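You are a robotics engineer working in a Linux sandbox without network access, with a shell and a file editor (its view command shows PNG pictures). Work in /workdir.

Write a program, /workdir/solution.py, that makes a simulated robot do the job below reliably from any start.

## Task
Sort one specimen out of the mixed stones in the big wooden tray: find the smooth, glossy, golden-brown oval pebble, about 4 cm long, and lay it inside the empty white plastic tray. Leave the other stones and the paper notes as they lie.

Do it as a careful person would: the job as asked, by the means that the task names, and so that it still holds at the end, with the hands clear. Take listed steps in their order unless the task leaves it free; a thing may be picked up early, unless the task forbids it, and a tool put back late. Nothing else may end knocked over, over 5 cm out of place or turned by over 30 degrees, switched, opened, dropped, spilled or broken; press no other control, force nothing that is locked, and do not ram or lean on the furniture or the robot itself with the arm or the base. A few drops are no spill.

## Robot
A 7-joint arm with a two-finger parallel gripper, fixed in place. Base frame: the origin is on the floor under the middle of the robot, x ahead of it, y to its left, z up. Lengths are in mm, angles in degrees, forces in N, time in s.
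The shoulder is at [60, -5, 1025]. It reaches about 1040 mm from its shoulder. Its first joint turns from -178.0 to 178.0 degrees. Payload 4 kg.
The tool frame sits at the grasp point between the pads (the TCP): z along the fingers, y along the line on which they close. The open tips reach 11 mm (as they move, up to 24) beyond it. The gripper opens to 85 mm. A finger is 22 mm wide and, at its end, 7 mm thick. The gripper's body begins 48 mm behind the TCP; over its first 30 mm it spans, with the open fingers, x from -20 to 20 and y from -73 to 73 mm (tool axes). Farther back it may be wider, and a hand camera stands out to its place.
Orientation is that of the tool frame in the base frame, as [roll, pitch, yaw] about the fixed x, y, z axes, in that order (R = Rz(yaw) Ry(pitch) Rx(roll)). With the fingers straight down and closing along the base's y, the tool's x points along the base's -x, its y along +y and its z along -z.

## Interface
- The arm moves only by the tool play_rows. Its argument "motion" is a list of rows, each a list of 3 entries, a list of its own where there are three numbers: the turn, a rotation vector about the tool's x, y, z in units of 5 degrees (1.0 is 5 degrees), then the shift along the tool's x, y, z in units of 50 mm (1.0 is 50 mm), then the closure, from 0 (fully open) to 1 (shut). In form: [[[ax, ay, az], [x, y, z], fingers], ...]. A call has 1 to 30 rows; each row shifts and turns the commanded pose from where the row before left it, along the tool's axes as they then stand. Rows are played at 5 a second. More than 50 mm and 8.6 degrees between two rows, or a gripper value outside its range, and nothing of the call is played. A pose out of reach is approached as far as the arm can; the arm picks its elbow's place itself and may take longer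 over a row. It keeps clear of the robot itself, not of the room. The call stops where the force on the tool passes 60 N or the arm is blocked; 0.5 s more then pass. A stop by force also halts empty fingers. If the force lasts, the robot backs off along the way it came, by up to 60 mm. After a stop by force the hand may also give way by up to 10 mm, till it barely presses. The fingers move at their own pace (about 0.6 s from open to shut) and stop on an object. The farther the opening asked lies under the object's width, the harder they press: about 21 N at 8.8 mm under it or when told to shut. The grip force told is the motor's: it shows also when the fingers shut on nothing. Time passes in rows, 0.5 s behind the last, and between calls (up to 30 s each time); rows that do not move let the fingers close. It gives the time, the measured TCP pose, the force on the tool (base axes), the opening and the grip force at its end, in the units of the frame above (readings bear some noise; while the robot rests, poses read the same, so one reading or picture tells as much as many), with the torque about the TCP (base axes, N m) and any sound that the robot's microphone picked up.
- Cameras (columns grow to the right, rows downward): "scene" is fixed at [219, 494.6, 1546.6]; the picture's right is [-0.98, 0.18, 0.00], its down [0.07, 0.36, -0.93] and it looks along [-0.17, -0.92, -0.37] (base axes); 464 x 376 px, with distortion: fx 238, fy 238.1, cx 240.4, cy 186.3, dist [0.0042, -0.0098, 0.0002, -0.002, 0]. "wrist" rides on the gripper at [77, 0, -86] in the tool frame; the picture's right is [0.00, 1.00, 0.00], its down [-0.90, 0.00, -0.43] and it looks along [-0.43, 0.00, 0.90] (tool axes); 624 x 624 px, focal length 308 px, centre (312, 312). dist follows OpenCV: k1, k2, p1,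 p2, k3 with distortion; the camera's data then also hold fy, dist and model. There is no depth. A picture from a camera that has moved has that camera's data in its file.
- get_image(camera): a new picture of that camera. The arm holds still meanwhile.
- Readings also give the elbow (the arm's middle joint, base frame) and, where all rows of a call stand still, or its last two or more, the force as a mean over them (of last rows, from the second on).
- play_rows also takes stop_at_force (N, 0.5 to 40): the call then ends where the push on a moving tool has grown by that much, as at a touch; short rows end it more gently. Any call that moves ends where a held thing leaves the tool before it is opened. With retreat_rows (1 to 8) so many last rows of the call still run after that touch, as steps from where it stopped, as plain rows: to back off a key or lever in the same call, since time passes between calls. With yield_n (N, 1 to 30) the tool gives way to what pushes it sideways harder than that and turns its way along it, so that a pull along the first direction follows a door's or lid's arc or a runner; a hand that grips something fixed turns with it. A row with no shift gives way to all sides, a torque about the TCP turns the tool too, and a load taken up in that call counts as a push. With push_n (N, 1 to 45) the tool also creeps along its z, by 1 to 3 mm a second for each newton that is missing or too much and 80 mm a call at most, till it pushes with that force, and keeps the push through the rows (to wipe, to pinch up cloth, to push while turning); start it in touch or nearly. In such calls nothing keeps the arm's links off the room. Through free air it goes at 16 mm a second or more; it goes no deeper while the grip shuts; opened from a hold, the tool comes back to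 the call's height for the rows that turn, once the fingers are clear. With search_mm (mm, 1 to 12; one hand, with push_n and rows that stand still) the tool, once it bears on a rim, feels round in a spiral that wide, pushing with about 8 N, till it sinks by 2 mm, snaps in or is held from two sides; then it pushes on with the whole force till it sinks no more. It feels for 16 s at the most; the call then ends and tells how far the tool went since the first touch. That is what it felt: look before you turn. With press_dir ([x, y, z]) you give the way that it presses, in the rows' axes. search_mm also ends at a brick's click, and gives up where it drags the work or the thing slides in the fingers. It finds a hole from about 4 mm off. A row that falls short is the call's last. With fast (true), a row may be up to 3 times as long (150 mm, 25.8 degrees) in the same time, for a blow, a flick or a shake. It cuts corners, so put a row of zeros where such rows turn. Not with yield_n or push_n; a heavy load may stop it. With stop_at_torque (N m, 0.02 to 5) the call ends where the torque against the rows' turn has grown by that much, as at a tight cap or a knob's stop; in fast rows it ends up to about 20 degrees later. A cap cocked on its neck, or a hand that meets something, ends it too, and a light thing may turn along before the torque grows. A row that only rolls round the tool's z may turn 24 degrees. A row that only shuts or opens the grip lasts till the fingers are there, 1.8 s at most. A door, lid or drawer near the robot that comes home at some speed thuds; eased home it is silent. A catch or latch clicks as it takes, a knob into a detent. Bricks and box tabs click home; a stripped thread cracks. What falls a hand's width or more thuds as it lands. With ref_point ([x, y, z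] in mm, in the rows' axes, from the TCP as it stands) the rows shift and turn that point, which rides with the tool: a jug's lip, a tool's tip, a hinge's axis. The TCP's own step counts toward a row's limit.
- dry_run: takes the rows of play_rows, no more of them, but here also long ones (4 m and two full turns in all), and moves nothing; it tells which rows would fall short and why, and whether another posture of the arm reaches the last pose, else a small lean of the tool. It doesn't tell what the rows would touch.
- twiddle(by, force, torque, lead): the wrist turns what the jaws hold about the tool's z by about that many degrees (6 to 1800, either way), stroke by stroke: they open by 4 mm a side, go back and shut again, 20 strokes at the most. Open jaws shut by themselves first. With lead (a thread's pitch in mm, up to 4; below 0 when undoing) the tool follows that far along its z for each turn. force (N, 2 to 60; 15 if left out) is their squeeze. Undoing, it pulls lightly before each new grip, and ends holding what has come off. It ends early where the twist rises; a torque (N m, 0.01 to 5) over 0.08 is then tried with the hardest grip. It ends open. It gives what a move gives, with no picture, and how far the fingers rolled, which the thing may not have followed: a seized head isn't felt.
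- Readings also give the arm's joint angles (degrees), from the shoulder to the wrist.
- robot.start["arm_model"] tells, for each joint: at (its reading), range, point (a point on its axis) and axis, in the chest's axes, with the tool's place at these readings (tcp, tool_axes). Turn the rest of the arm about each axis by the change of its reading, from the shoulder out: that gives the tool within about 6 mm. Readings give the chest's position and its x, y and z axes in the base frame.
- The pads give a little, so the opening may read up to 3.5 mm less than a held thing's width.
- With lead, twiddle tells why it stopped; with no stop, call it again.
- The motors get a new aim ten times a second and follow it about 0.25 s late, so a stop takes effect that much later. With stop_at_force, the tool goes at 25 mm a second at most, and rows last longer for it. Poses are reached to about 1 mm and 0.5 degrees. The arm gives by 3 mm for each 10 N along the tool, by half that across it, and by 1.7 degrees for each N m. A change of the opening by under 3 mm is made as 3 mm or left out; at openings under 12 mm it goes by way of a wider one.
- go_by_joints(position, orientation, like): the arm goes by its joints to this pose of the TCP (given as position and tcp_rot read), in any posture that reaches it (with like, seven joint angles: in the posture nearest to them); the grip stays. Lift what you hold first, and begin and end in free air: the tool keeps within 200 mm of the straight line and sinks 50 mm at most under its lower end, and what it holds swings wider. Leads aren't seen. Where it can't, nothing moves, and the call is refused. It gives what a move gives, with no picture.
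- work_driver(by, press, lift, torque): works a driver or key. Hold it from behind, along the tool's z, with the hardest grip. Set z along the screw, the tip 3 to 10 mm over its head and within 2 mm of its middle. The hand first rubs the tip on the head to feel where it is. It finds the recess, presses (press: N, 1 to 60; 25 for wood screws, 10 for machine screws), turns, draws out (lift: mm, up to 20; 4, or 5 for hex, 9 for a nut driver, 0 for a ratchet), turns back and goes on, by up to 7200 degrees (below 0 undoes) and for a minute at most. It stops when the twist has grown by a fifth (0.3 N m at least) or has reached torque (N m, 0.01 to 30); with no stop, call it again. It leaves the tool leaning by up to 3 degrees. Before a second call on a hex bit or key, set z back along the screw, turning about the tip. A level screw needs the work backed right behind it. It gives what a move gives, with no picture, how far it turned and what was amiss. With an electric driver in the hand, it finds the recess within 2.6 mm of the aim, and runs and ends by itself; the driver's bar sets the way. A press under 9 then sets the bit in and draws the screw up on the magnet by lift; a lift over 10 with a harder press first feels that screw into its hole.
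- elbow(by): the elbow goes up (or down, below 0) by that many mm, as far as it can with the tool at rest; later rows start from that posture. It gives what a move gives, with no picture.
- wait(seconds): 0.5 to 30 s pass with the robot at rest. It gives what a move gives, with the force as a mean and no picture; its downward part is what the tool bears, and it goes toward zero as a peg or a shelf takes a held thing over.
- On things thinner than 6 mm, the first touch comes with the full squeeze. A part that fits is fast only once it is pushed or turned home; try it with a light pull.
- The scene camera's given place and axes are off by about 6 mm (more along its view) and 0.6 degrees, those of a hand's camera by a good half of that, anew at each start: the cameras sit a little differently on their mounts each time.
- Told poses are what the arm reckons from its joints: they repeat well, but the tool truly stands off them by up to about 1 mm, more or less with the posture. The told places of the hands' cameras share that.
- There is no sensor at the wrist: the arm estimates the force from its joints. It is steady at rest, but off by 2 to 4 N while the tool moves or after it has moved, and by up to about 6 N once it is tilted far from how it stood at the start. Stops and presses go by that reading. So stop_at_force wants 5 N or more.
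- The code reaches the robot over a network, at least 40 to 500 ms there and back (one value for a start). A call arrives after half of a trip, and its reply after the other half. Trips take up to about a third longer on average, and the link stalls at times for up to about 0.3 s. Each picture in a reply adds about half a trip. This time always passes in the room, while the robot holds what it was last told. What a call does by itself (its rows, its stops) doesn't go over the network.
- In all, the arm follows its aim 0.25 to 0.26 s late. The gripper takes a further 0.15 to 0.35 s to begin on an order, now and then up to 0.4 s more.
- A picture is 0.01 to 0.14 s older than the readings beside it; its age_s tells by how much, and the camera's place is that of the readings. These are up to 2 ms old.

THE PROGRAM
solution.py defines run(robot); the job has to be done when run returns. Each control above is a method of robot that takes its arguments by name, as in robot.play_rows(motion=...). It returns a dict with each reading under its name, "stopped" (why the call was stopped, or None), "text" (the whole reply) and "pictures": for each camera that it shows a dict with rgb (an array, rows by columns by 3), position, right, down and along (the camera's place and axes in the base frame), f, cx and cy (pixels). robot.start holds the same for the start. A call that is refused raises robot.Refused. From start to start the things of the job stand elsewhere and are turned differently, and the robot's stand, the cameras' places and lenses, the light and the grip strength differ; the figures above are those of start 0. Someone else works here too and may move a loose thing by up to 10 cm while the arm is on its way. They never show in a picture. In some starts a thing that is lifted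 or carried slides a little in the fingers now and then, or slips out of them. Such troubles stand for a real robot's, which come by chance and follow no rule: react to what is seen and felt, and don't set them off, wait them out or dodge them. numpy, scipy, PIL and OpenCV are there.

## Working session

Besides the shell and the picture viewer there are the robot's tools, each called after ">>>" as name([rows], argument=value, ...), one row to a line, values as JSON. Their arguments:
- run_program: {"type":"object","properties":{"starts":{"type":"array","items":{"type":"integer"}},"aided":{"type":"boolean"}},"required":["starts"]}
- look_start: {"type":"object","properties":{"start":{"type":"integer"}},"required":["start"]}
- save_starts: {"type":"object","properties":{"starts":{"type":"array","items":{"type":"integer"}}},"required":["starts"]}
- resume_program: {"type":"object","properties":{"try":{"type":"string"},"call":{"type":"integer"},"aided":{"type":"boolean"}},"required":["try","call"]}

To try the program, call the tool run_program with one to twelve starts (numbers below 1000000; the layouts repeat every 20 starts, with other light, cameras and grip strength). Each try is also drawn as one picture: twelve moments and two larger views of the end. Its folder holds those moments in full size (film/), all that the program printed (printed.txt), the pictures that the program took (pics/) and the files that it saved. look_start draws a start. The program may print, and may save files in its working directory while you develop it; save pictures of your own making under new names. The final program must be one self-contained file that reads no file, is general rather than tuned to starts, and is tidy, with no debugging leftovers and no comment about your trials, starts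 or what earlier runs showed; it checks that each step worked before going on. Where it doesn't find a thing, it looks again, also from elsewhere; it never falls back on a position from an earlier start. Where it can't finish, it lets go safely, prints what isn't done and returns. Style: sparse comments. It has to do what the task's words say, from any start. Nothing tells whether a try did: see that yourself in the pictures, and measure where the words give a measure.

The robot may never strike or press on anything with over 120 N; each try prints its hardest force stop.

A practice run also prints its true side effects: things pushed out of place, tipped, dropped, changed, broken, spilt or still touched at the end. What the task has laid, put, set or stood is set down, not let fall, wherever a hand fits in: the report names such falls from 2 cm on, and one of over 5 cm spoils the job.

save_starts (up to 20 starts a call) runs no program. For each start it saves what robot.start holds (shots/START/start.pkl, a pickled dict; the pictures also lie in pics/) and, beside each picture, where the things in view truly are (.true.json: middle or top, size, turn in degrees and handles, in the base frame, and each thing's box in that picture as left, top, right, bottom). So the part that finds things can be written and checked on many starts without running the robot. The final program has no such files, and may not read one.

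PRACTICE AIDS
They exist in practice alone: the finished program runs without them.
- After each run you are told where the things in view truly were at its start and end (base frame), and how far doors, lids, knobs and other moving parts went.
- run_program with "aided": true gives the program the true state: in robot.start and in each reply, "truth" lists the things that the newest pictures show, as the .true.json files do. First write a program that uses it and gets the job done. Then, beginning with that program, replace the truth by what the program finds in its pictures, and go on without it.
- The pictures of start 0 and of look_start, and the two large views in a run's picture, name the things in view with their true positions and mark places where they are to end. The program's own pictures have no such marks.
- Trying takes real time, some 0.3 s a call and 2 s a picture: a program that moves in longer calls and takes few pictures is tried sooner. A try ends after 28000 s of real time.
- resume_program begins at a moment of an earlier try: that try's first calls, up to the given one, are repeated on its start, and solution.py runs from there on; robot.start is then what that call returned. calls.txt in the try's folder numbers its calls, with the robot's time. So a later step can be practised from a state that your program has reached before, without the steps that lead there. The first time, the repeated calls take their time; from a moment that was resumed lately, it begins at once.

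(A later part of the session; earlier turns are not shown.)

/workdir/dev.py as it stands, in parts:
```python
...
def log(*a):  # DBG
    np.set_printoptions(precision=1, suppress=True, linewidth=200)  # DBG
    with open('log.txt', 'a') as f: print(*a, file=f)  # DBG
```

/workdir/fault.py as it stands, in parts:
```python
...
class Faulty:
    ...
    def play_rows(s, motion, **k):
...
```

```bash
cd /workdir && cat dev.py && cat build.sh
```

```text
"""Picks the glossy amber pebble out of the wooden tray and lays it in the white plastic tray (mm, degrees)."""
import itertools
from collections import namedtuple

import cv2
import numpy as np
from scipy import ndimage, optimize
from scipy.spatial.transform import Rotation

SHOULDER = np.array([60.0, -5.0, 1025.0])
WRIST_TO_TCP = 309.5
WRIST_REACH = (320.0, 722.0)
CAMERA = np.array([77.0, 0.0, -86.0])
CAMERA_DOWN_LEAN = 25.5
OPEN = 85.0
UP = np.array([0.0, 0.0, 1.0])

BENCH = 800.0
CARRY_LEVEL = BENCH + 120
HOVER = 40.0
PEBBLE_RADII = np.array([19.0, 15.0, 11.5])
TRAY_HALF = np.array([100.0, 75.0])
TRAY_RIM, TRAY_FLOOR = 25.0, 4.0

Pebble = namedtuple("Pebble", "centre shape")
Tray = namedtuple("Tray", "centre yaw")
Grasp = namedtuple("Grasp", "position rot opening width depth")


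class Failure(Exception):
    pass


# Geometry

def unit(v):
    return v / np.maximum(np.linalg.norm(v, axis=-1, keepdims=True), 1e-9)


def heading(angle):
    return np.array([np.cos(np.radians(angle)), np.sin(np.radians(angle)), 0.0])


def polar(point):
    x, y = point[:2] - SHOULDER[:2]
    return np.hypot(x, y), np.degrees(np.arctan2(y, x))


def from_polar(radius, angle, z):
    return SHOULDER * [1, 1, 0] + radius * heading(angle) + z * UP


def tool_rot(yaw, lean, roll=0.0):
    """Fingers down, the camera on the side that `yaw` names, and the tips leaning out to that side."""
    angles = np.stack(np.broadcast_arrays(180.0 + roll, -lean, yaw), -1)
    return Rotation.from_euler("xyz", angles, degrees=True).as_matrix()


def wrist_distance(position, rot):
    return np.linalg.norm(position - WRIST_TO_TCP * rot[..., 2] - SHOULDER, axis=-1)


def tip_reach(gap):
    return 24 - 51.3 * (1 - np.sqrt(1 - ((gap / 2 - 4.6) / 57) ** 2))


def beyond_rim(points, tray):
    """How far points lie outside the white tray's rim, seen from above; below zero inside."""
    axes = np.column_stack([heading(tray.yaw), heading(tray.yaw + 90)])
    return (np.abs((points - tray.centre) @ axes) - TRAY_HALF).max(-1)


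# Cameras

def hand_mask(shape, gap):
    inward = (OPEN - gap) * 1.45
    finger = np.array([[-88, 520], [-88, 345], [-140, 345], [-192, 415]]) + [inward, 0]
    parts = [np.vstack([finger, [[-312, 440], [-312, 624], [0, 624], [0, 495], [-88, 495]]])]
    if gap < 40:
        parts.append(np.array([[0, 305], [-65, 305], [-65, 520], [0, 520]]))
    mask = np.zeros(shape[:2], np.uint8)
    for part, side in itertools.product(parts, (1, -1)):
        cv2.fillPoly(mask, [np.int32(part * [side, 1] + [312, 0])], 1)
    return mask > 0


class View:
    """A picture with its camera; `mount` corrects the told pose by a shift and a turn in the camera's axes."""

    def __init__(self, pic, gap=None, mount=np.zeros(6)):
        self.rgb = np.ascontiguousarray(pic["rgb"])
        self.focal = np.array([pic["f"], pic.get("fy", pic["f"])], float)
        self.middle = np.array([pic["cx"], pic["cy"]], float) - 0.5
        axes = np.column_stack([pic["right"], pic["down"], pic["along"]])
        self.told = np.array(pic["position"], float), Rotation.from_matrix(axes).as_matrix()
        self.pos, self.axes = self.corrected(mount)
        self.free = np.ones(self.rgb.shape[:2], bool) if gap is None else ~hand_mask(self.rgb.shape, gap)

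    def corrected(self, mount):
        pos, axes = self.told
        return pos + axes @ mount[:3], axes @ Rotation.from_rotvec(mount[3:], degrees=True).as_matrix()

    def project(self, points):
        q = (points - self.pos) @ self.axes
        return q[..., :2] / np.maximum(q[..., 2:], 1e-3) * self.focal + self.middle

    def local_rays(self, pixels):
        q = (pixels - self.middle) / self.focal
        return unit(np.concatenate([q, np.ones_like(q[..., :1])], -1))

    def on_plane(self, pixels, z):
        rays = self.local_rays(pixels) @ self.axes.T
        return self.pos + rays * (z - self.pos[2]) / np.minimum(rays[..., 2:], -1e-3)

    def sample(self, points):
        """The colours at a grid of points, and which of them are really seen."""
        px = np.float32(np.clip(self.project(points), -9, 9999))
        rgb, seen = (cv2.remap(image, px, None, cv2.INTER_LINEAR) for image in (self.rgb, np.float32(self.free)))
        return rgb, seen > 0.99


def level_grid(centre, half, cell):
    steps = np.arange(-half, half + cell / 2, cell)
    return centre + np.dstack([*np.meshgrid(steps, steps), np.zeros((len(steps),) * 2)])


def epipolar_error(pose_a, pose_b, rays_a, rays_b):
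    normal = unit(np.cross(pose_b[0] - pose_a[0], rays_a @ pose_a[1].T))
    return np.sum(normal * (rays_b @ pose_b[1].T), 1)


def shared_features(views):
    sift, pairs = cv2.SIFT_create(2000, contrastThreshold=0.02), []
    found = [sift.detectAndCompute(cv2.cvtColor(v.rgb, cv2.COLOR_RGB2GRAY), np.uint8(v.free)) for v in views]
    for (a, (keys_a, marks_a)), (b, (keys_b, marks_b)) in itertools.combinations(zip(views, found), 2):
        if min(len(keys_a), len(keys_b)) < 10:
            continue
        good = [m for m, n in cv2.BFMatcher().knnMatch(marks_a, marks_b, 2) if m.distance < 0.7 * n.distance]
        if len(good) < 10:
            continue
        rays_a = a.local_rays(np.array([keys_a[m.queryIdx].pt for m in good]) - 0.25)
        rays_b = b.local_rays(np.array([keys_b[m.trainIdx].pt for m in good]) - 0.25)
        keep = np.abs(epipolar_error((a.pos, a.axes), (b.pos, b.axes), rays_a, rays_b)) < 0.04
        pairs.append((a, b, rays_a[keep], rays_b[keep]))
    return pairs


def calibrate(views, mount):
    """Refines the camera's mount and, by a little, each view's pose from the features that the views share."""
    pairs = shared_features(views)
    if sum(len(pair[2]) for pair in pairs) < 150:
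        return mount
    spread = np.repeat([[1.0, 0.1] if mount.any() else [3.5, 0.35]] + [[0.25, 0.04]] * len(views), 3, axis=1)

    def poses(x):
        common, *own = x.reshape(-1, 6) * spread
        return {v: v.corrected(mount + common + d) for v, d in zip(views, own)}

    def residuals(x):
        pose = poses(x)
        error = 600 * np.concatenate([epipolar_error(pose[a], pose[b], ra, rb) for a, b, ra, rb in pairs])
        return np.r_[np.sign(error) * np.sqrt(np.log1p(error ** 2)), x]

    x = optimize.least_squares(residuals, np.zeros(spread.size), max_nfev=40).x
    for view, pose in poses(x).items():
        view.pos, view.axes = pose
    return mount + x[:6] * spread[0]


# Finding things

def channels(rgb):
    return np.moveaxis(np.float32(rgb) + 2, -1, 0)


def is_amber(rgb):
    r, g, b = channels(rgb)
    return (r > 1.35 * g) & (r > 1.45 * b) & (b < 1.25 * g) & (g < 115)


def is_pink(rgb):
    r, g, b = channels(rgb)
    return (r > 1.4 * g) & (b > 1.15 * g) & (r > 1.1 * b) & (r > 100)


def is_note(rgb):
    r, g, b = channels(rgb)
    return is_pink(rgb) | ((g > 1.8 * b) & (g > 0.95 * r) & (g > 70))


def whiteness(rgb, seen):
    r, g, b = channels(rgb)
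    low, high = np.minimum(np.minimum(r, g), b), np.maximum(np.maximum(r, g), b)
    level = max(np.percentile(low[seen], 99), 120) if seen.any() else 255
    return np.clip((low / level - 0.3) / 0.3, 0, 1) * np.clip((low / high - 0.65) / 0.12, 0, 1)


def spot_notes(view):
    """Roughly where the pink paper notes, and so the stones, lie."""
    rows, cols = np.nonzero(is_pink(view.rgb))
    points = view.on_plane(np.column_stack([cols, rows]), BENCH + 20)
    points = points[np.linalg.norm(points - SHOULDER, axis=1) < 1400]
    return np.median(points, 0) if len(points) >= 4 else None


def spot_tray(view, around, half):
    """The best white rectangle of the tray's size with a darker border, clear of the robot's own white base."""
    cell = 4.0
    grid = level_grid(np.r_[around[:2], BENCH + TRAY_RIM], half + 150, cell)
    rgb, seen = view.sample(grid)
    white = np.float32(whiteness(rgb, seen) * seen)
    offsets = level_grid(np.zeros(3), 148, cell)
    radius = np.linalg.norm((grid - SHOULDER)[..., :2], axis=-1)
    best, tray = 0.0, None
    for yaw in range(0, 180, 6):
        outside = beyond_rim(offsets, Tray(np.zeros(3), yaw))
        means, shares = [], []
        for part in (outside < -2, (outside > 4) & (outside < 20)):
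            kernel = np.float32(part / part.sum())
            total, share = (cv2.filter2D(image, -1, kernel, borderType=cv2.BORDER_CONSTANT)
                            for image in (white, np.float32(seen)))
            means.append(total / np.maximum(share, 1e-3))
            shares.append(share)
        valid = (means[0] > 0.85) & (means[1] < 0.35) & (shares[0] > 0.35) & (shares[1] > 0.25)
        score = (means[0] - means[1] + 0.15 * shares[0]) * (valid & (radius > 270) & (radius < 1000))
        if score.max() > best:
            best, tray = score.max(), Tray(grid.reshape(-1, 3)[score.argmax()], yaw)
    return tray


def spot_workplace(start):
    """Where to look first: at the notes or else the white tray, as far as the first pictures show them."""
    views = View(start["pictures"]["scene"]), View(start["pictures"]["wrist"], OPEN)
    for view in views:
        if (notes := spot_notes(view)) is not None:
            return notes
    for view in views:
        if tray := spot_tray(view, SHOULDER, 470):
            return tray.centre
    return np.array(start["position"], float)


def edge_tensor(rgb, sigma):
    """Colour edges against the local brightness: the cosine and sine of twice their angle, and their power."""
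    image = cv2.GaussianBlur(np.float32(rgb), (0, 0), sigma)
    level = cv2.GaussianBlur(image, (0, 0), 3) + 25
    gx, gy = (cv2.Scharr(image, -1, dx, 1 - dx) / 32 / level for dx in (1, 0))
    return np.dstack([(gx * gx - gy * gy).sum(2), (2 * gx * gy).sum(2), (gx * gx + gy * gy).sum(2)])


def oval_kernels():
    x, y = np.meshgrid(*[np.arange(-25.0, 26)] * 2)
    for (a, b), yaw in itertools.product([(18.3, 14.5), (18.3, 12.0), (20.0, 16.5)], range(0, 180, 30)):
        c, s, _ = heading(yaw)
        u, v = x * c + y * s, y * c - x * s
        ring = np.exp(-0.5 * ((np.hypot(u / a, v / b) - 1) * np.sqrt(a * b) / 1.1) ** 2)
        normal = np.arctan2(v / b ** 2, u / a ** 2) + np.radians(yaw)
        yield [np.float32(ring * wave(2 * normal) / ring.sum()) for wave in (np.cos, np.sin)]


def spot_pebbles(view, around, half, least=0.56):
    """Smooth, glossy amber ovals of the pebble's size on the level of `around`: (score, point), best first."""
    grid = level_grid(around, half + 25, 1.0)
    rgb, seen = view.sample(grid)
    tensor = edge_tensor(rgb, 0.7)
    edges = tensor[..., :2] / (tensor[..., 2:] + 0.02 ** 2) * cv2.erode(np.uint8(seen), np.ones((5, 5)))[..., None]
    response = [sum(cv2.filter2D(edges[..., k], -1, kernel[k]) for k in (0, 1)) for kernel in oval_kernels()]
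    disc = np.hypot(*np.mgrid[-11:12, -11:12]) <= 11
    amber = cv2.filter2D(np.float32(is_amber(rgb) & seen), -1, np.float32(disc / disc.sum()))
    oval = np.max(response, 0) * (amber > 0.55)
    peaks = (oval == ndimage.maximum_filter(oval, 25)) & (oval > 0.3)
    found = []
    for i, j in np.argwhere(peaks[25:-25, 25:-25]) + 25:
        patch = np.s_[i - 11:i + 12, j - 11:j + 12]
        green = np.float32(rgb[patch][..., 1][disc])
        glint = (green.max() + 20) / (np.median(green) + 20)
        roughness = np.percentile(np.sqrt(tensor[patch][..., 2][disc]), 40)
        score = (oval[i, j] + 0.15 * np.clip(glint - 1.4, 0, 1.5)
                 - 6 * max(roughness - 0.11, 0) - max(0.72 - amber[i, j], 0))
        if score > least:
            found.append((score, grid[i, j]))
    return sorted(found, key=lambda spot: -spot[0])


def triangulate(views, points):
    """The place over the bench nearest to the views' lines of sight through `points`, and its widest miss."""
    rays = [unit(p - v.pos) for v, p in zip(views, points)]
    across = [np.eye(3) - np.outer(ray, ray) for ray in rays]
    point = np.linalg.solve(sum(across), sum(a @ v.pos for a, v in zip(across, views)))
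    if point[2] < BENCH + PEBBLE_RADII[2]:
        point = np.mean([v.on_plane(v.project(p), BENCH + PEBBLE_RADII[2]) for v, p in zip(views, points)], 0)
    return point, max(np.linalg.norm(a @ (point - v.pos)) for a, v in zip(across, views))


def outline(view, pebble):
    """The points of the pebble that the view shows as its edge."""
    eye = np.linalg.solve(pebble.shape, view.pos - pebble.centre)
    across = unit(np.cross(eye, [1.0, 0.3, 0.0]))
    t = np.linspace(0, 2 * np.pi, 64, endpoint=False)[:, None]
    circle = np.cos(t) * across + np.sin(t) * unit(np.cross(eye, across))
    ring = eye / (eye @ eye) + np.sqrt(1 - 1 / (eye @ eye)) * circle
    return pebble.centre + ring @ pebble.shape.T


def edge_support(views, sigma):
    """A function that tells how well a pebble, shifted by each of `shifts`, lies on the views' edges."""
    tensors = [edge_tensor(v.rgb, sigma) * v.free[..., None] for v in views]

    def support(pebble, shifts=np.zeros(3)):
        total = 0
        for view, tensor in zip(views, tensors):
            pixels = view.project(outline(view, pebble) + shifts[..., None, :])
            tx, ty = np.moveaxis(unit(np.roll(pixels, -1, -2) - np.roll(pixels, 1, -2)), -1, 0)
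            cells = np.moveaxis(pixels, -1, 0)[::-1]
            cos, sin = (ndimage.map_coordinates(tensor[..., k], cells, order=1) for k in (0, 1))
            total += np.log1p(np.maximum((ty ** 2 - tx ** 2) * cos - 2 * tx * ty * sin, 0) / 0.03 ** 2).mean(-1)
        return total / len(views)

    return support


def fit_outlines(views, model, stiffness):
    """The pebble `model(x)` whose outlines lie best on the views' edges; `stiffness` holds x near zero."""
    x = np.zeros(len(stiffness))
    for sigma in (1.4, 0.7):
        support = edge_support(views, sigma)
        x = optimize.minimize(lambda x: stiffness @ x ** 2 - support(model(np.clip(x, -9, 9))), x,
                              method="BFGS", options={"eps": 0.02, "maxiter": 40}).x
    return model(np.clip(x, -9, 9))


def fit_pebble(views, centre):
    """A coarse search over the pebble's place and turn near `centre`, then a fine fit of its pose and size."""
    def model(x, place, yaw):
        turn = Rotation.from_euler("xyz", 10 * x[3:6] + [0, 0, yaw], degrees=True).as_matrix()
        return Pebble(place + x[:3], turn * (PEBBLE_RADII + x[6:]))

    shifts = np.mgrid[-6:7:1.5, -6:7:1.5, -15:16:2.5].reshape(3, -1).T
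    shifts = shifts[centre[2] + shifts[:, 2] > BENCH + PEBBLE_RADII[2] - 2]
    support = edge_support(views, 1.0)
    yaws = np.arange(0, 180, 20)
    scores = np.array([support(model(np.zeros(9), centre, yaw), shifts) for yaw in yaws])
    i, j = np.unravel_index(scores.argmax(), scores.shape)
    stiffness = np.array([0.01, 0.01, 0.01, 0.03, 0.06, 0.002, 0.03, 0.03, 0.1])
    return fit_outlines(views, lambda x: model(x, centre + shifts[j], yaws[i]), stiffness)


# Planning the grasp

def stereo_points(a, b, z_low, z_high):
    """Dense points from two views, by way of two parallel cameras that look down across their baseline."""
< truncated lines 353-481 >
...e = robot, robot.start
        self.closure = 0.0
        self.mount = np.zeros(6)

    @property
    def position(self):
        return np.array(self.state["position"], float)

    @property
    def rot(self):
        return Rotation.from_euler("xyz", self.state["tcp_rot"], degrees=True).as_matrix()

    @property
    def holding(self):
        return self.closure == 1.0 and 17 < self.state["finger_gap"] < 43

    def move(self, position, rot, step=35.0, **options):
        """Goes to a pose, swinging round the robot's stand on long ways; tells whether nothing stopped it."""
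        start, start_rot = self.position, self.rot
        turn = Rotation.from_matrix(start_rot.T @ rot).as_rotvec(degrees=True)
        (r0, a0), (r1, a1) = polar(start), polar(position)
        swing = (a1 - a0 + 180) % 360 - 180
        length = np.linalg.norm([r1 - r0, np.radians(swing) * max(r0, r1), position[2] - start[2]])
        count = int(max(np.ceil(length / step), np.ceil(np.linalg.norm(turn) / 7), 1))
        shares = np.linspace(0, 1, count + 1)
        path = [from_polar(r0 + s * (r1 - r0), a0 + s * swing, start[2] + s * (position[2] - start[2])) for s in shares]
        rows = []
        for share, shift in zip(shares, np.diff(path, axis=0)):
            axes = start_rot @ Rotation.from_rotvec(turn * share, degrees=True).as_matrix()
            rows.append([(turn / count / 5).tolist(), (shift @ axes / 50).tolist(), self.closure])
        for first in range(0, count, 30):
            self.state = self.robot.play_rows(motion=rows[first:first + 30], **options)
            if self.state["stopped"]:
                return False
        return True

    def rise(self, z, step=25.0):
        """Goes up to at least `z`, drawing in towards the shoulder where the arm would run out of reach."""
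        if self.position[2] >= z - 2:
            return True
        target = np.r_[self.position[:2], z]
        for _ in range(40):
            if wrist_distance(target, self.rot) > WRIST_REACH[1]:
                target -= 4 * heading(polar(target)[1])
        return self.move(target, self.rot, step)

    def fingers(self, gap):
        self.closure = float(np.clip(1 - gap / OPEN, 0, 1))
        self.state = self.robot.play_rows(motion=[[[0, 0, 0], [0, 0, 0], self.closure]])

    def wait(self, seconds):
        self.state = self.robot.wait(seconds=seconds)

    def picture(self):
        pic = self.robot.get_image(camera="wrist")["pictures"]["wrist"]
        return View(pic, self.state["finger_gap"], self.mount)

    def look(self, point, height, back, aside=0.0, turn=0.0, lean=CAMERA_DOWN_LEAN):
        """A picture from `height` over `point`, `back` nearer to the robot; more slanted where reach is short."""
        angle = polar(point)[1]
        for slant in range(0, 50, 2):
            rot = tool_rot(angle + turn, min(lean + slant, 52))
            inward = back + height * np.tan(np.radians(slant))
            position = point + height * UP - inward * heading(angle) + aside * heading(angle + 90) - rot @ CAMERA
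            if wrist_distance(position, rot) < WRIST_REACH[1] - 10:
                break
        while wrist_distance(position, rot) < WRIST_REACH[0] or polar(position)[0] < 250:
            position += 10 * heading(angle)
        self.rise(min(position[2], CARRY_LEVEL - 15))
        self.move(position, rot)
        return self.picture()


# The job

class Job:
    def __init__(self, robot):
        self.arm = Arm(robot)
        self.taken = None
        self.failed_grasps = []
        self.workplace = spot_workplace(robot.start)

    def search_spots(self, hint):
        """Places to look at: the likeliest one, then the whole bench within reach, the nearest first."""
        radius, angle = polar(hint)
        middle = polar(self.workplace)[1]
        spots = [from_polar(r, middle + a, BENCH) for r in (480, 780) for a in range(-70, 71, 35)]
        first = from_polar(np.clip(radius, 430, 800), angle, BENCH)
        return [first] + sorted(spots, key=lambda spot: np.linalg.norm(spot - first))

    def find_tray(self, hint):
        """The white tray, once a picture from right over it agrees with the picture before."""
        for spot in self.search_spots(hint):
            before = spot_tray(self.arm.look(spot, 440, 160), spot, 450)
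            for height in (330, 390, 330):
                tray = before and spot_tray(self.arm.look(before.centre, height, 110), before.centre, 150)
                log('tray', before, tray)  # DBG
                if tray and np.linalg.norm(tray.centre - before.centre) < 25:
                    return tray
                before = tray
        raise Failure("the white tray was not found")

    def find_pebble(self, hint):
        for spot in self.search_spots(hint):
            view = self.arm.look(spot, 390, 130)
            for _, point in spot_pebbles(view, spot + 17 * UP, 400)[:3]:
                if polar(point)[0] < 1000:
                    measured = self.measure(point)
                    if measured:
                        return measured
        raise Failure("the pebble was not found within reach")

    def measure(self, point):
        """The pebble and its views, from four sides; it is looked at anew if it moves meanwhile."""
        arm = self.arm
        for _ in range(3):
            views = [arm.look(point, *pose) for pose in
                     [(210, 90, 0, 0, 42), (215, 40, -50, 30, 28), (215, 40, 50, -30, 28), (215, 5, 0, 0, 22)]]
            arm.mount = calibrate(views, arm.mount)
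            sightings = [(v, *spots[0]) for v in views if (spots := spot_pebbles(v, point, 115))]
            if len(sightings) < 2:
                return None
            seeing, scores, points = zip(*sightings)
            centre, miss = triangulate(seeing, points)
            log('measure', point, centre, miss, np.round(scores, 2), arm.mount)  # DBG
            if miss < 7 and np.linalg.norm(centre - point) < 35:
                return (fit_pebble(seeing, centre), views) if np.mean(scores) > 0.62 else None
            point = centre if miss < 7 else points[-1]
            arm.wait(2.0)
        return None

    def pinch(self, grasp, lift):
        """Feels its way down round the pebble and shuts; tells whether the pebble is between the fingers."""
        arm = self.arm
        if arm.move(grasp.position + 6 * lift, grasp.rot, 5, stop_at_force=6):
            arm.move(grasp.position, grasp.rot, 2, stop_at_force=5)
        log('down', grasp.position, arm.position - grasp.position, arm.state['stopped'])  # DBG
        if np.linalg.norm(arm.position - grasp.position) > 3:
            return False
        if arm.state["stopped"]:
            arm.move(arm.position + 2 * lift, grasp.rot)
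        arm.fingers(0)
        log('grip', arm.state['finger_gap'], arm.state['gripper_force'], grasp.width)  # DBG
        if arm.holding and abs(arm.state["finger_gap"] - grasp.width) < 8:
            return True
        arm.fingers(grasp.opening)
        return False

    def pick(self, pebble, grasp):
        """Takes the pebble up, if a last picture shows it still in its place; tells whether it is in the hand."""
        arm = self.arm
        lift = unit(UP - (UP @ grasp.rot[:, 1]) * grasp.rot[:, 1])
        hover, above = grasp.position + HOVER * lift, np.r_[grasp.position[:2], CARRY_LEVEL]
        while wrist_distance(above, grasp.rot) > WRIST_REACH[1]:
            above -= 3 * heading(polar(above)[1])
        arm.closure = 1 - grasp.opening / OPEN
        if arm.move(above, grasp.rot):
            arm.move(hover, grasp.rot, 15)
        if np.linalg.norm(arm.position - hover) > 8:
            self.failed_grasps.append(grasp)
            return False

        view = arm.picture()
        spots = spot_pebbles(view, pebble.centre, 8, least=0.42)
        log('hover', arm.position - hover, [(round(s[0], 2), s[1] - pebble.centre) for s in spots])  # DBG
        if not spots or np.linalg.norm(spots[0][1] - pebble.centre) > 5.5:
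            return False
        now = fit_outlines([view], lambda x: pebble._replace(centre=pebble.centre + [*x, 0]), np.full(2, 0.01))
        if not self.pinch(grasp._replace(position=grasp.position + now.centre - pebble.centre), lift):
            self.failed_grasps.append(grasp)
            return False

        self.taken = arm.position, arm.rot, now.centre - arm.position
        arm.move(arm.position + HOVER * lift, grasp.rot, 10)
        return arm.holding and arm.rise(CARRY_LEVEL, 15) and arm.holding

    def placing_rot(self, tray):
        """The grasp's own lean, so that the pebble stays level, turned about the vertical as far as reach needs."""
        _, rot, _ = self.taken
        yaw = np.degrees(np.arctan2(rot[1, 0], rot[0, 0]))
        outward = (polar(tray.centre)[1] - yaw + 180) % 360 - 180
        for turn in sorted(range(-120, 121, 10), key=abs):
            turned = Rotation.from_euler("z", turn, degrees=True).as_matrix() @ rot
            nearest = tray.centre - 50 * unit(turned[:, 0] * [1, 1, 0])
            if abs(turn - outward) < 110 and all(WRIST_REACH[0] < wrist_distance(p, turned) < WRIST_REACH[1]
                                                 for p in (tray.centre, np.r_[nearest[:2], CARRY_LEVEL + 10])):
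                return turned
        return tool_rot(polar(tray.centre)[1], 0.0)

    def set_down(self, position, rot):
        """Lowers the pebble till it bears, which should be at `position`, and lets go; tells whether it did."""
        arm = self.arm
        if arm.move(position + 12 * UP, rot, 5, stop_at_force=6):
            arm.move(position - 15 * UP, rot, 2.5, stop_at_force=5)
        log('set', position, arm.position - position, arm.state['stopped'], arm.state['finger_gap'])  # DBG
        if not (arm.holding and arm.state["stopped"] and arm.position[2] < position[2] + 12):
            return False
        arm.fingers(arm.state["finger_gap"] + 14)
        arm.move(arm.position + HOVER * UP, rot, 10)
        return True

    def place(self, tray):
        """Carries the pebble to where the tray stands now and lays it down; gives the tray and whether it did."""
        arm = self.arm
        _, taken_rot, held = self.taken
        for _ in range(5):
            rot = self.placing_rot(tray)
            to_pebble = rot @ taken_rot.T @ held
            ahead = unit(rot[:, 0] * [1, 1, 0])
            over = np.r_[(tray.centre - to_pebble - 45 * ahead)[:2], CARRY_LEVEL]
            arrived = arm.rise(CARRY_LEVEL) and arm.move(over, rot, 25)
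            if not arm.holding:
                break
            seen = spot_tray(arm.picture(), tray.centre, 120)
            log('carry', tray, seen, arm.state['finger_gap'])  # DBG
            if not (arrived and seen) or np.linalg.norm(seen.centre - tray.centre) > 40:
                tray = seen or self.find_tray(tray.centre)
                continue
            tray = tray._replace(centre=(tray.centre + seen.centre) / 2)
            rest = np.r_[tray.centre[:2], BENCH + TRAY_FLOOR + PEBBLE_RADII[2]]
            arm.move(rest - to_pebble + HOVER * UP, rot, 15)
            if not arm.holding:
                break
            rgb, visible = arm.picture().sample(level_grid(rest - PEBBLE_RADII[2] * UP, 42, 2.0))
            log('white', visible.mean(), whiteness(rgb, visible)[visible].mean())  # DBG
            if whiteness(rgb, visible)[visible].sum() >= 0.8 * visible.sum() and self.set_down(rest - to_pebble, rot):
                return tray, True
            if not arm.holding:
                break
        if arm.holding:
            raise Failure("the pebble could not be set down in the white tray")
        return tray, False

    def lies_in_tray(self, tray):
        for back in (100, 150):
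            view = self.arm.look(np.r_[tray.centre[:2], BENCH], 330, back)
            seen = spot_tray(view, tray.centre, 150)
            if seen:
                spots = spot_pebbles(view, np.r_[seen.centre[:2], BENCH + TRAY_FLOOR + PEBBLE_RADII[2]], 125)
                log('final', seen, spots)  # DBG
                if spots and beyond_rim(spots[0][1], seen) < -3:
                    return True
        return False

    def clear_hand(self):
        """Lets go, after putting a pebble that is still held back where it came from, and draws away upwards."""
        arm = self.arm
        if arm.holding and self.taken:
            position, rot, _ = self.taken
            arm.rise(CARRY_LEVEL)
            arm.move(np.r_[position[:2], arm.position[2]], rot, 25)
            arm.move(position + HOVER * UP, rot, 15)
            if not self.set_down(position, rot):
                arm.fingers(arm.state["finger_gap"] + 14)
        arm.rise(CARRY_LEVEL)
        arm.fingers(OPEN)

    def choose_grasp(self, pebble, views, fallen_in):
        """A pebble that has slipped into the white tray is taken up and laid anew only if a sound grasp fits."""
        relief = Relief(views, pebble)
        for nudge in (0, 2, 4):
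            grasp = plan_grasp(pebble, relief, nudge, self.failed_grasps)
            log('plan', pebble.centre, nudge, {k: round(float(v), 1) for k, v in plan_grasp.info.items()} if grasp else None)  # DBG
            if fallen_in:
                return grasp if grasp and grasp.depth > 5 else None
            if grasp:
                return grasp
        return None

    def do(self):
        tray = self.find_tray(from_polar(460, polar(self.workplace)[1], BENCH))
        hint = self.workplace
        for _ in range(6):
            pebble, views = self.find_pebble(hint)
            fallen_in, laid = beyond_rim(pebble.centre, tray) < 0, False
            grasp = self.choose_grasp(pebble, views, fallen_in)
            if grasp and self.pick(pebble, grasp):
                tray, laid = self.place(tray)
            hint = self.arm.position if grasp else pebble.centre
            self.clear_hand()
            if not laid:
                self.arm.wait(3.0)
            if (laid or fallen_in) and self.lies_in_tray(tray):
                return
        raise Failure("the pebble could not be taken and carried safely")


def run(robot):
    job = Job(robot)
    try:
        job.do()
        print("The pebble lies in the white tray.")
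    except (Failure, robot.Refused, np.linalg.LinAlgError, cv2.error) as problem:
        print(f"Not done, the pebble is not known to lie in the white tray: {problem}")
        try:
            job.clear_hand()
        except robot.Refused as refusal:
            print(f"The hand could not be drawn clear: {refusal}")


def log(*a):  # DBG
    np.set_printoptions(precision=1, suppress=True, linewidth=200)  # DBG
    with open('log.txt', 'a') as f: print(*a, file=f)  # DBG
#!/bin/bash
cd /workdir
case "$1" in
 final) grep -v '# DBG' dev.py | python3 -c "import sys;print(sys.stdin.read().rstrip())" > solution.py;;
 dev) cp dev.py solution.py;;
 *) cat dev.py > solution.py; sed "s/@@/$1/" fault.py >> solution.py;;
esac
python3 -c "import ast;ast.parse(open('solution.py').read())"
```

```bash
cd /workdir && ls runs | tail -30 && ls runs/016_start471638 runs/016_start471638/pics | head -120 && cat runs/016_start471638/printed.txt && cut -c1-170 runs/016_start471638/calls.txt | head -100
```

```text
014_start22175
014_start317717
014_start455559
014_start58233
014_start640396
014_start734012
014_start7701
014_start88838
014_start901454
014_start993380
015_start131985
015_start163290
015_start270463
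015_start377748
015_start40527
015_start512342
015_start699106
015_start784411
015_start846024
015_start925869
016_start146694
016_start218450
016_start350772
016_start471638
016_start529988
016_start605203
016_start703121
016_start82059
016_start867105
016_start939317
runs/016_start471638:
calls.txt
film
film.png
pics
printed.txt
solution.py

runs/016_start471638/pics:
000_scene.json
000_scene.png
000_wrist.json
000_wrist.png
002_wrist.json
002_wrist.png
005_wrist.json
005_wrist.png
008_wrist.json
008_wrist.png
011_wrist.json
011_wrist.png
013_wrist.json
013_wrist.png
016_wrist.json
016_wrist.png
018_wrist.json
018_wrist.png
027_wrist.json
027_wrist.png
030_wrist.json
030_wrist.png
032_wrist.json
032_wrist.png
035_wrist.json
035_wrist.png
037_wrist.json
037_wrist.png
046_wrist.json
046_wrist.png
049_wrist.json
049_wrist.png
051_wrist.json
051_wrist.png
054_wrist.json
054_wrist.png
056_wrist.json
056_wrist.png
065_wrist.json
065_wrist.png
068_wrist.json
068_wrist.png
070_wrist.json
070_wrist.png
072_wrist.json
072_wrist.png
075_wrist.json
075_wrist.png
083_wrist.json
083_wrist.png
085_wrist.json
085_wrist.png
088_wrist.json
088_wrist.png
090_wrist.json
090_wrist.png
092_wrist.json
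092_wrist.png
100_wrist.json
100_wrist.png
103_wrist.json
103_wrist.png
105_wrist.json
105_wrist.png
107_wrist.json
107_wrist.png
110_wrist.json
110_wrist.png
Not done, the pebble is not known to lie in the white tray: the pebble could not be taken and carried safely
1 4.6 s play_rows
2 5.1 s get_image
3 7.3 s play_rows
4 7.8 s get_image
5 11.9 s play_rows
6 12.3 s get_image
7 17.5 s play_rows
8 17.9 s get_image
9 20.8 s play_rows
10 21.2 s get_image
11 23.5 s play_rows
12 24.0 s get_image
13 25.6 s play_rows
14 26.0 s get_image
15 34.2 s play_rows
16 35.4 s play_rows
17 36.8 s play_rows
18 38.8 s play_rows
19 42.7 s wait
20 45.5 s play_rows
21 46.0 s get_image
22 49.5 s play_rows
23 49.9 s get_image
24 52.1 s play_rows
25 52.6 s get_image
26 54.8 s play_rows
27 55.2 s get_image
28 56.7 s play_rows
29 57.2 s get_image
30 64.9 s play_rows
31 66.2 s play_rows
32 67.4 s play_rows
33 69.1 s play_rows
34 73.0 s wait
35 75.5 s play_rows
36 75.9 s get_image
37 79.5 s play_rows
38 80.0 s get_image
39 82.1 s play_rows
40 82.7 s get_image
41 84.9 s play_rows
42 85.4 s get_image
43 86.9 s play_rows
44 87.4 s get_image
45 94.7 s play_rows
46 96.3 s play_rows
47 97.4 s play_rows
48 99.0 s play_rows
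49 102.9 s wait
50 104.8 s play_rows
51 105.3 s get_image
52 108.6 s play_rows
53 109.1 s get_image
54 111.3 s play_rows
55 111.8 s get_image
56 113.9 s play_rows
57 114.5 s get_image
58 116.1 s play_rows
59 116.5 s get_image
60 124.2 s play_rows
61 125.3 s play_rows
62 127.0 s play_rows
63 131.0 s wait
64 133.4 s play_rows
65 133.9 s get_image
66 137.6 s play_rows
67 138.1 s get_image
68 140.3 s play_rows
69 140.7 s get_image
70 142.9 s play_rows
71 143.4 s get_image
72 144.9 s play_rows
73 145.4 s get_image
74 152.8 s play_rows
75 154.0 s play_rows
76 155.8 s play_rows
77 159.8 s wait
78 161.8 s play_rows
79 162.2 s get_image
80 165.4 s play_rows
81 165.8 s get_image
82 168.0 s play_rows
83 168.4 s get_image
84 170.6 s play_rows
85 171.1 s get_image
86 172.6 s play_rows
87 173.0 s get_image
88 180.3 s play_rows
89 181.7 s play_rows
90 182.8 s play_rows
91 184.4 s play_rows
92 188.3 s wait
93 189.4 s play_rows
```

```bash
cd /workdir && sed -n 345,490p dev.py; cat data.py; cat mont.py
```

```text
    return fit_outlines(views, lambda x: model(x, centre + shifts[j], yaws[i]), stiffness)


# Planning the grasp

def stereo_points(a, b, z_low, z_high):
    """Dense points from two views, by way of two parallel cameras that look down across their baseline."""
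    base = np.linalg.norm(b.pos - a.pos)
    x = (b.pos - a.pos) / base
    y = unit(np.cross(-UP, x))
    axes = np.column_stack([x, y, np.cross(x, y)])
    focal, half = 330.0, 320
    least = int(0.85 * focal * base / (a.pos[2] - z_low))
    count = 16 * int(np.ceil((focal * base / (a.pos[2] - z_high) - least) / 16))
    u, v = np.meshgrid(np.arange(-half - count, half), np.arange(-half, half))
    rays = np.dstack([u / focal, v / focal, np.ones(u.shape)])
    images, seen = zip(a.sample(a.pos + rays @ axes.T), b.sample(b.pos + (rays - [least / focal, 0, 0]) @ axes.T))
    seen = [cv2.erode(np.uint8(s), np.ones((7, 7))) > 0 for s in seen]
    matcher = cv2.StereoSGBM_create(0, count, 5, P1=500, P2=3000, disp12MaxDiff=1, preFilterCap=31, uniquenessRatio=12,
                                    speckleWindowSize=120, speckleRange=1, mode=cv2.STEREO_SGBM_MODE_HH)
    disparity = matcher.compute(*images) / 16.0
    row, col = np.nonzero((disparity > 0) & seen[0])
    keep = seen[1][row, np.int32(col - disparity[row, col])]
    row, col = row[keep], col[keep]
    return a.pos + (rays[row, col] * (focal * base / (disparity[row, col] + least))[:, None]) @ axes.T


class Relief:
    """The heights of what lies around the pebble, on a 1 mm grid: solid things and paper apart."""
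    HALF = 130

    def __init__(self, views, pebble):
        grid = level_grid(pebble.centre, self.HALF, 1.0)
        self.corner = grid[0, 0, :2]
        layers = [np.full(grid.shape[:2], -np.inf)]
        for a, b in itertools.combinations(views, 2):
            if 35 < np.linalg.norm(a.pos - b.pos) < 95:
                points = stereo_points(a, b, pebble.centre[2] - 35, pebble.centre[2] + 85)
                points = points[np.abs(points - pebble.centre)[:, :2].max(1) < self.HALF]
                layers.append(layers[0].copy())
                np.maximum.at(layers[-1], self.cells(points), points[:, 2] - 1)
        votes = np.isfinite(layers).sum(0)
        height = np.take_along_axis(np.sort(layers, 0)[::-1], votes[None] // 2, 0)[0]

        spread = pebble.shape @ pebble.shape.T
        floor, top = pebble.centre[2] + np.sqrt(spread[2, 2]) * np.array([-1, 1])
        offsets = (grid - pebble.centre)[..., :2]
        footprint = np.sum(offsets @ np.linalg.inv(spread[:2, :2]) * offsets, -1) < 1.3 ** 2
        own = footprint & (height < top + 10)
        height[own] = floor
        nearest = ndimage.distance_transform_edt((votes < 2) & ~own, return_distances=False, return_indices=True)
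        height = ndimage.median_filter(np.maximum(height[tuple(nearest)], floor), 3)
        # The white tray is too plain for stereo, so its shape is filled in.
        if tray := spot_tray(views[-1], pebble.centre, 160):
            outside = beyond_rim(grid, tray)
            height[outside < 4] = max(floor, BENCH + TRAY_RIM)
            height[outside < -9] = floor

        grid[..., 2] = height
        notes = sum(is_note(rgb) & seen for rgb, seen in (v.sample(grid) for v in views)) >= 2
        paper = ndimage.binary_dilation(notes, iterations=3) & (height < floor + 18)
        solid = np.where(paper, floor, height)
        self.floor = floor
        self.paper = np.where(paper, ndimage.median_filter(height, 5), floor)
        self.solid = ndimage.maximum_filter(solid, 3)
        self.nearby = ndimage.maximum_filter(solid, 9)

    def cells(self, points):
        cell = np.clip(np.int32(points[..., :2] - self.corner + 0.5), 0, 2 * self.HALF)
        return cell[..., 1], cell[..., 0]


def hand_points(opening, width):
    """Points on the hand's underside in the tool's axes, one set for each grasp; the first 60 are the fingertips."""
    across = np.linspace(-1, 1, 5)
    tips = [(11 * x, t, 0) for x in across for t in (0, 3.5, 7)]
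    shafts = [(half * x, t, back) for back, half, thick in [(8, 11, 7), (17, 11, 12), (28, 13, 20), (42, 18, 28)]
              for x in across for t in (0, thick / 2, thick)]
    body = [(half * x, y, z) for z, half in [(-48, 20), (-80, 38)] for x in (-1, 0, 1) for y in range(-70, 71, 10)]
    body += [(x, y, -66) for x in (55, 70, 85, 100) for y in (-25, 0, 25)]
    sets = []
    for part, gap in [(tips, opening), (tips, width), (shafts, opening)]:
        x, t, back = np.array(part, float).T
        y, z = gap[:, None] / 2 + t, tip_reach(gap)[:, None] - back
        sets += [np.stack(np.broadcast_arrays(x, side * y, z), -1) for side in (1, -1)]
    return np.concatenate(sets + [np.tile(body, (len(width), 1, 1))], 1)


def plan_grasp(pebble, relief, nudge, failed):
    """The deepest, most central pinch within reach that pushes no neighbour aside by more than `nudge`."""
    turn, lean, roll = (a.ravel() for a in np.mgrid[-90:91:7.5, -24:46:3, -12:13:3])
    rot = tool_rot(polar(pebble.centre)[1] + turn, lean, roll)
    keep = wrist_distance(pebble.centre - 16 * rot[..., 2] + HOVER * UP, rot) < WRIST_REACH[1]
    keep &= wrist_distance(pebble.centre - 16 * rot[..., 2], rot) > WRIST_REACH[0]
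    if not keep.any():
        return None
    turn, lean, roll, rot = turn[keep], lean[keep], roll[keep], rot[keep]

    spread = rot.transpose(0, 2, 1) @ pebble.shape @ pebble.shape.T @ rot
    width = 2 * np.sqrt(spread[:, 1, 1])
    off_x, _, off_z = np.abs(spread[:, 1] / (width[:, None] / 2)).T
    opening = width + (9 if nudge else 12)
    hand = hand_points(opening, width - 1) @ rot.transpose(0, 2, 1)
    posture = (0.02 * np.abs(lean) + 0.05 * np.abs(roll) + 0.004 * np.abs(turn)
               + 0.02 * width + 0.03 * (off_x ** 2 + off_z ** 2)
               + sum(5.0 * (np.abs(rot[..., 1] @ old.rot[:, 1]) > 0.93) for old in failed))

    solid = ndimage.minimum_filter(relief.solid, 2 * nudge + 1)
    best, grasp = np.inf, None
    for side in (-4, -2, 0, 2, 4):
        # Each hand is lowered along its fingers until the tips are just clear of the ground under the pebble.
        base = pebble.centre + side * rot[..., 0]
        lowest = base[:, 2] + hand[:, :60, 2].min(1)
        sink = (lowest - relief.floor - 2.2) / -rot[:, 2, 2]
        for raised in (0, 1.5, 3, 5):
            position = base + (sink - raised)[:, None] * rot[..., 2]
            depth = sink - raised + tip_reach(width) - off_z
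            points = position[:, None] + hand
            cells, z = relief.cells(points), points[..., 2]
            intrusion = (solid[cells] - z).max(1)
            brushing = np.maximum(relief.paper[cells] - z, 0)[:, :60].mean(1)
            cost = (posture + 0.1 * np.maximum(9 - depth, 0) ** 2 + 0.06 * (abs(side) + off_x) ** 2 + 1.5 * brushing
                    + 1.5 * np.maximum(intrusion + 1, 0) + 0.2 * np.clip((relief.nearby[cells] - z).max(1), 0, 10))
            cost[(intrusion > 1) | (depth < 2.5)] = np.inf
            i = cost.argmin()
            if cost[i] < best:
                best, grasp = cost[i], Grasp(position[i], rot[i], opening[i], width[i], depth[i])
                plan_grasp.info = dict(cost=cost[i], turn=turn[i], lean=lean[i], roll=roll[i], side=side, raised=raised, depth=depth[i], offx=off_x[i], intr=intrusion[i], brush=brushing[i], width=width[i])  # DBG
    return grasp


# The arm

class Arm:
    def __init__(self, robot):
        self.robot, self.state = robot, robot.start
        self.closure = 0.0
        self.mount = np.zeros(6)

    @property
    def position(self):
        return np.array(self.state["position"], float)

    @property
    def rot(self):
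        return Rotation.from_euler("xyz", self.state["tcp_rot"], degrees=True).as_matrix()
import json,glob,cv2,numpy as np
def load(f):
    c=json.load(open(f[:-4]+'.json'))
    c={k:(np.array(v) if isinstance(v,list) else v) for k,v in c.items()}
    c['rgb']=cv2.imread(f)[...,::-1].copy(); c['file']=f
    return c
def run(d):
    fs=sorted(glob.glob(d+'/pics/*wrist.png'))
    T=json.load(open(d+'/truth.json'))
    return [load(f) for f in fs],[{o['name']:o for o in t} for t in T]
RUNS=sorted(glob.glob('runs/003_*')+glob.glob('runs/004_*'),key=lambda d:int(d.split('start')[1]))
TAB=sorted(glob.glob('runs/005_*'))
def proj(c,p):
    d=np.asarray(p,float)-c['position']; z=d@c['along']
    return np.array([c['cx']+c['f']*(d@c['right'])/z,c['cy']+c['f']*(d@c['down'])/z]),z
import sys,glob,cv2,numpy as np
def mont(files,out,cols=4,size=400):
    ims=[]
    for f in files:
        a=cv2.resize(cv2.imread(f),(size,size),interpolation=cv2.INTER_AREA); cv2.putText(a,f.split('/')[1]+' '+f.split('/')[-1][:3],(3,size-8),0,.45,(0,255,255),1); ims.append(a)
    while len(ims)%cols: ims.append(np.zeros_like(ims[0]))
    cv2.imwrite(out,np.vstack([np.hstack(ims[i:i+cols]) for i in range(0,len(ims),cols)]))
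if __name__=='__main__':
    fs=sorted(glob.glob(sys.argv[1]+'/pics/*wrist.png'))[1:]
    if len(sys.argv)>2: fs=eval('fs['+sys.argv[2]+']')
    mont(fs,'v/m.png',cols=int(sys.argv[3]) if len(sys.argv)>3 else 5,size=int(sys.argv[4]) if len(sys.argv)>4 else 360)
```

View /workdir/runs/016_start471638/film.png

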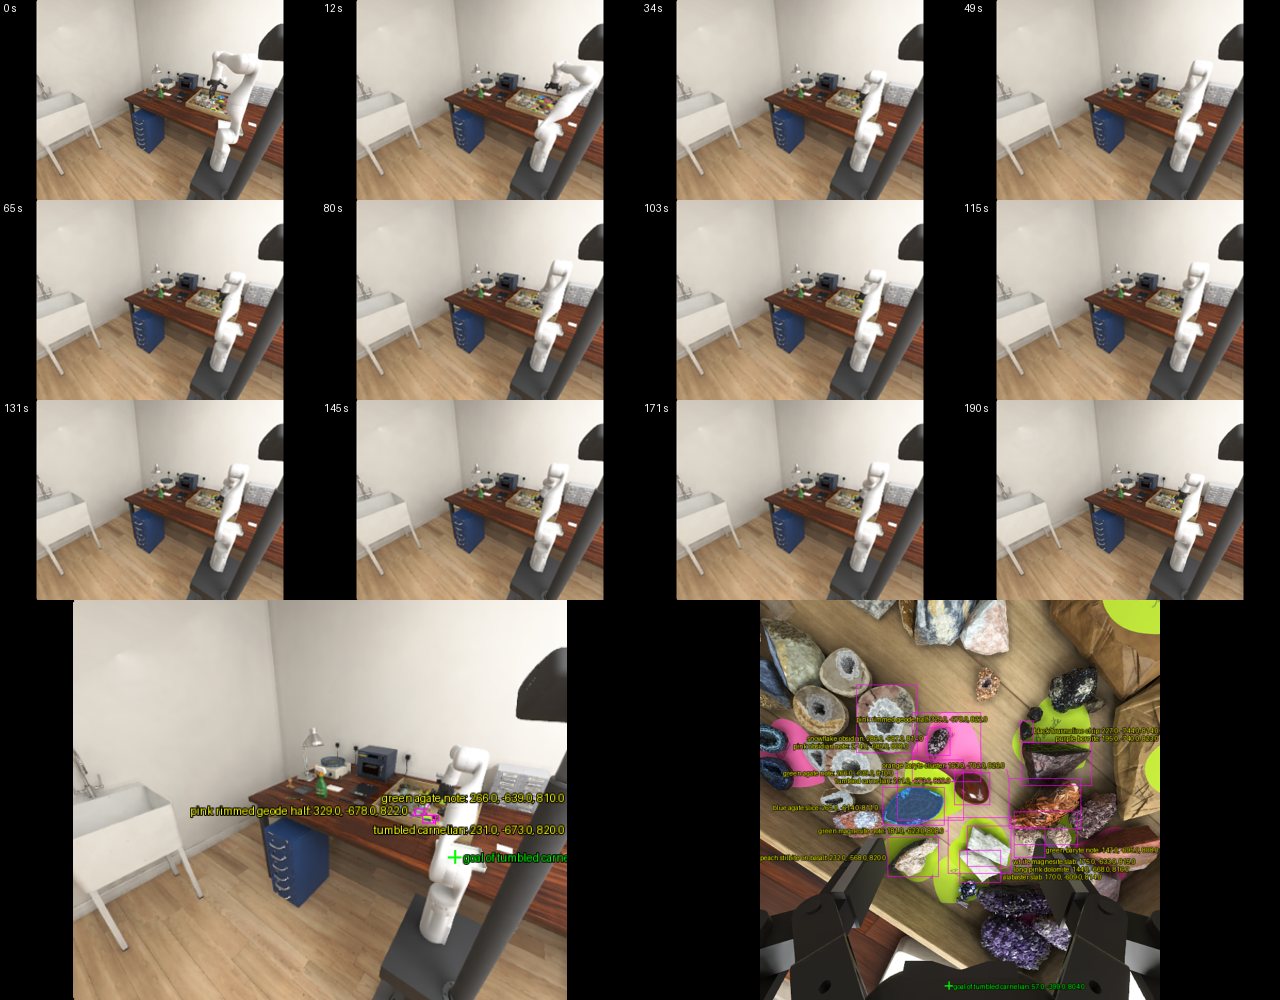

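```bash
cd /workdir && python3 - <<'E'
s=open('dev.py').read()
s=s.replace("""            self.state = self.robot.play_rows(motion=rows[first:first + 30], **options)
""","""            self.state = self.robot.play_rows(motion=rows[first:first + 30], **options)
            log('move', position, self.position - position, self.state['stopped'], self.state.get('joint angles', self.state.get('joint_angles')), self.state['text'][:400].replace('\\n', ' | ') if np.linalg.norm(self.position - position) > 4 else '')  # DBG
""")
open('dev.py','w').write(s)
E
./build.sh dev
```

```text
(no output)
```

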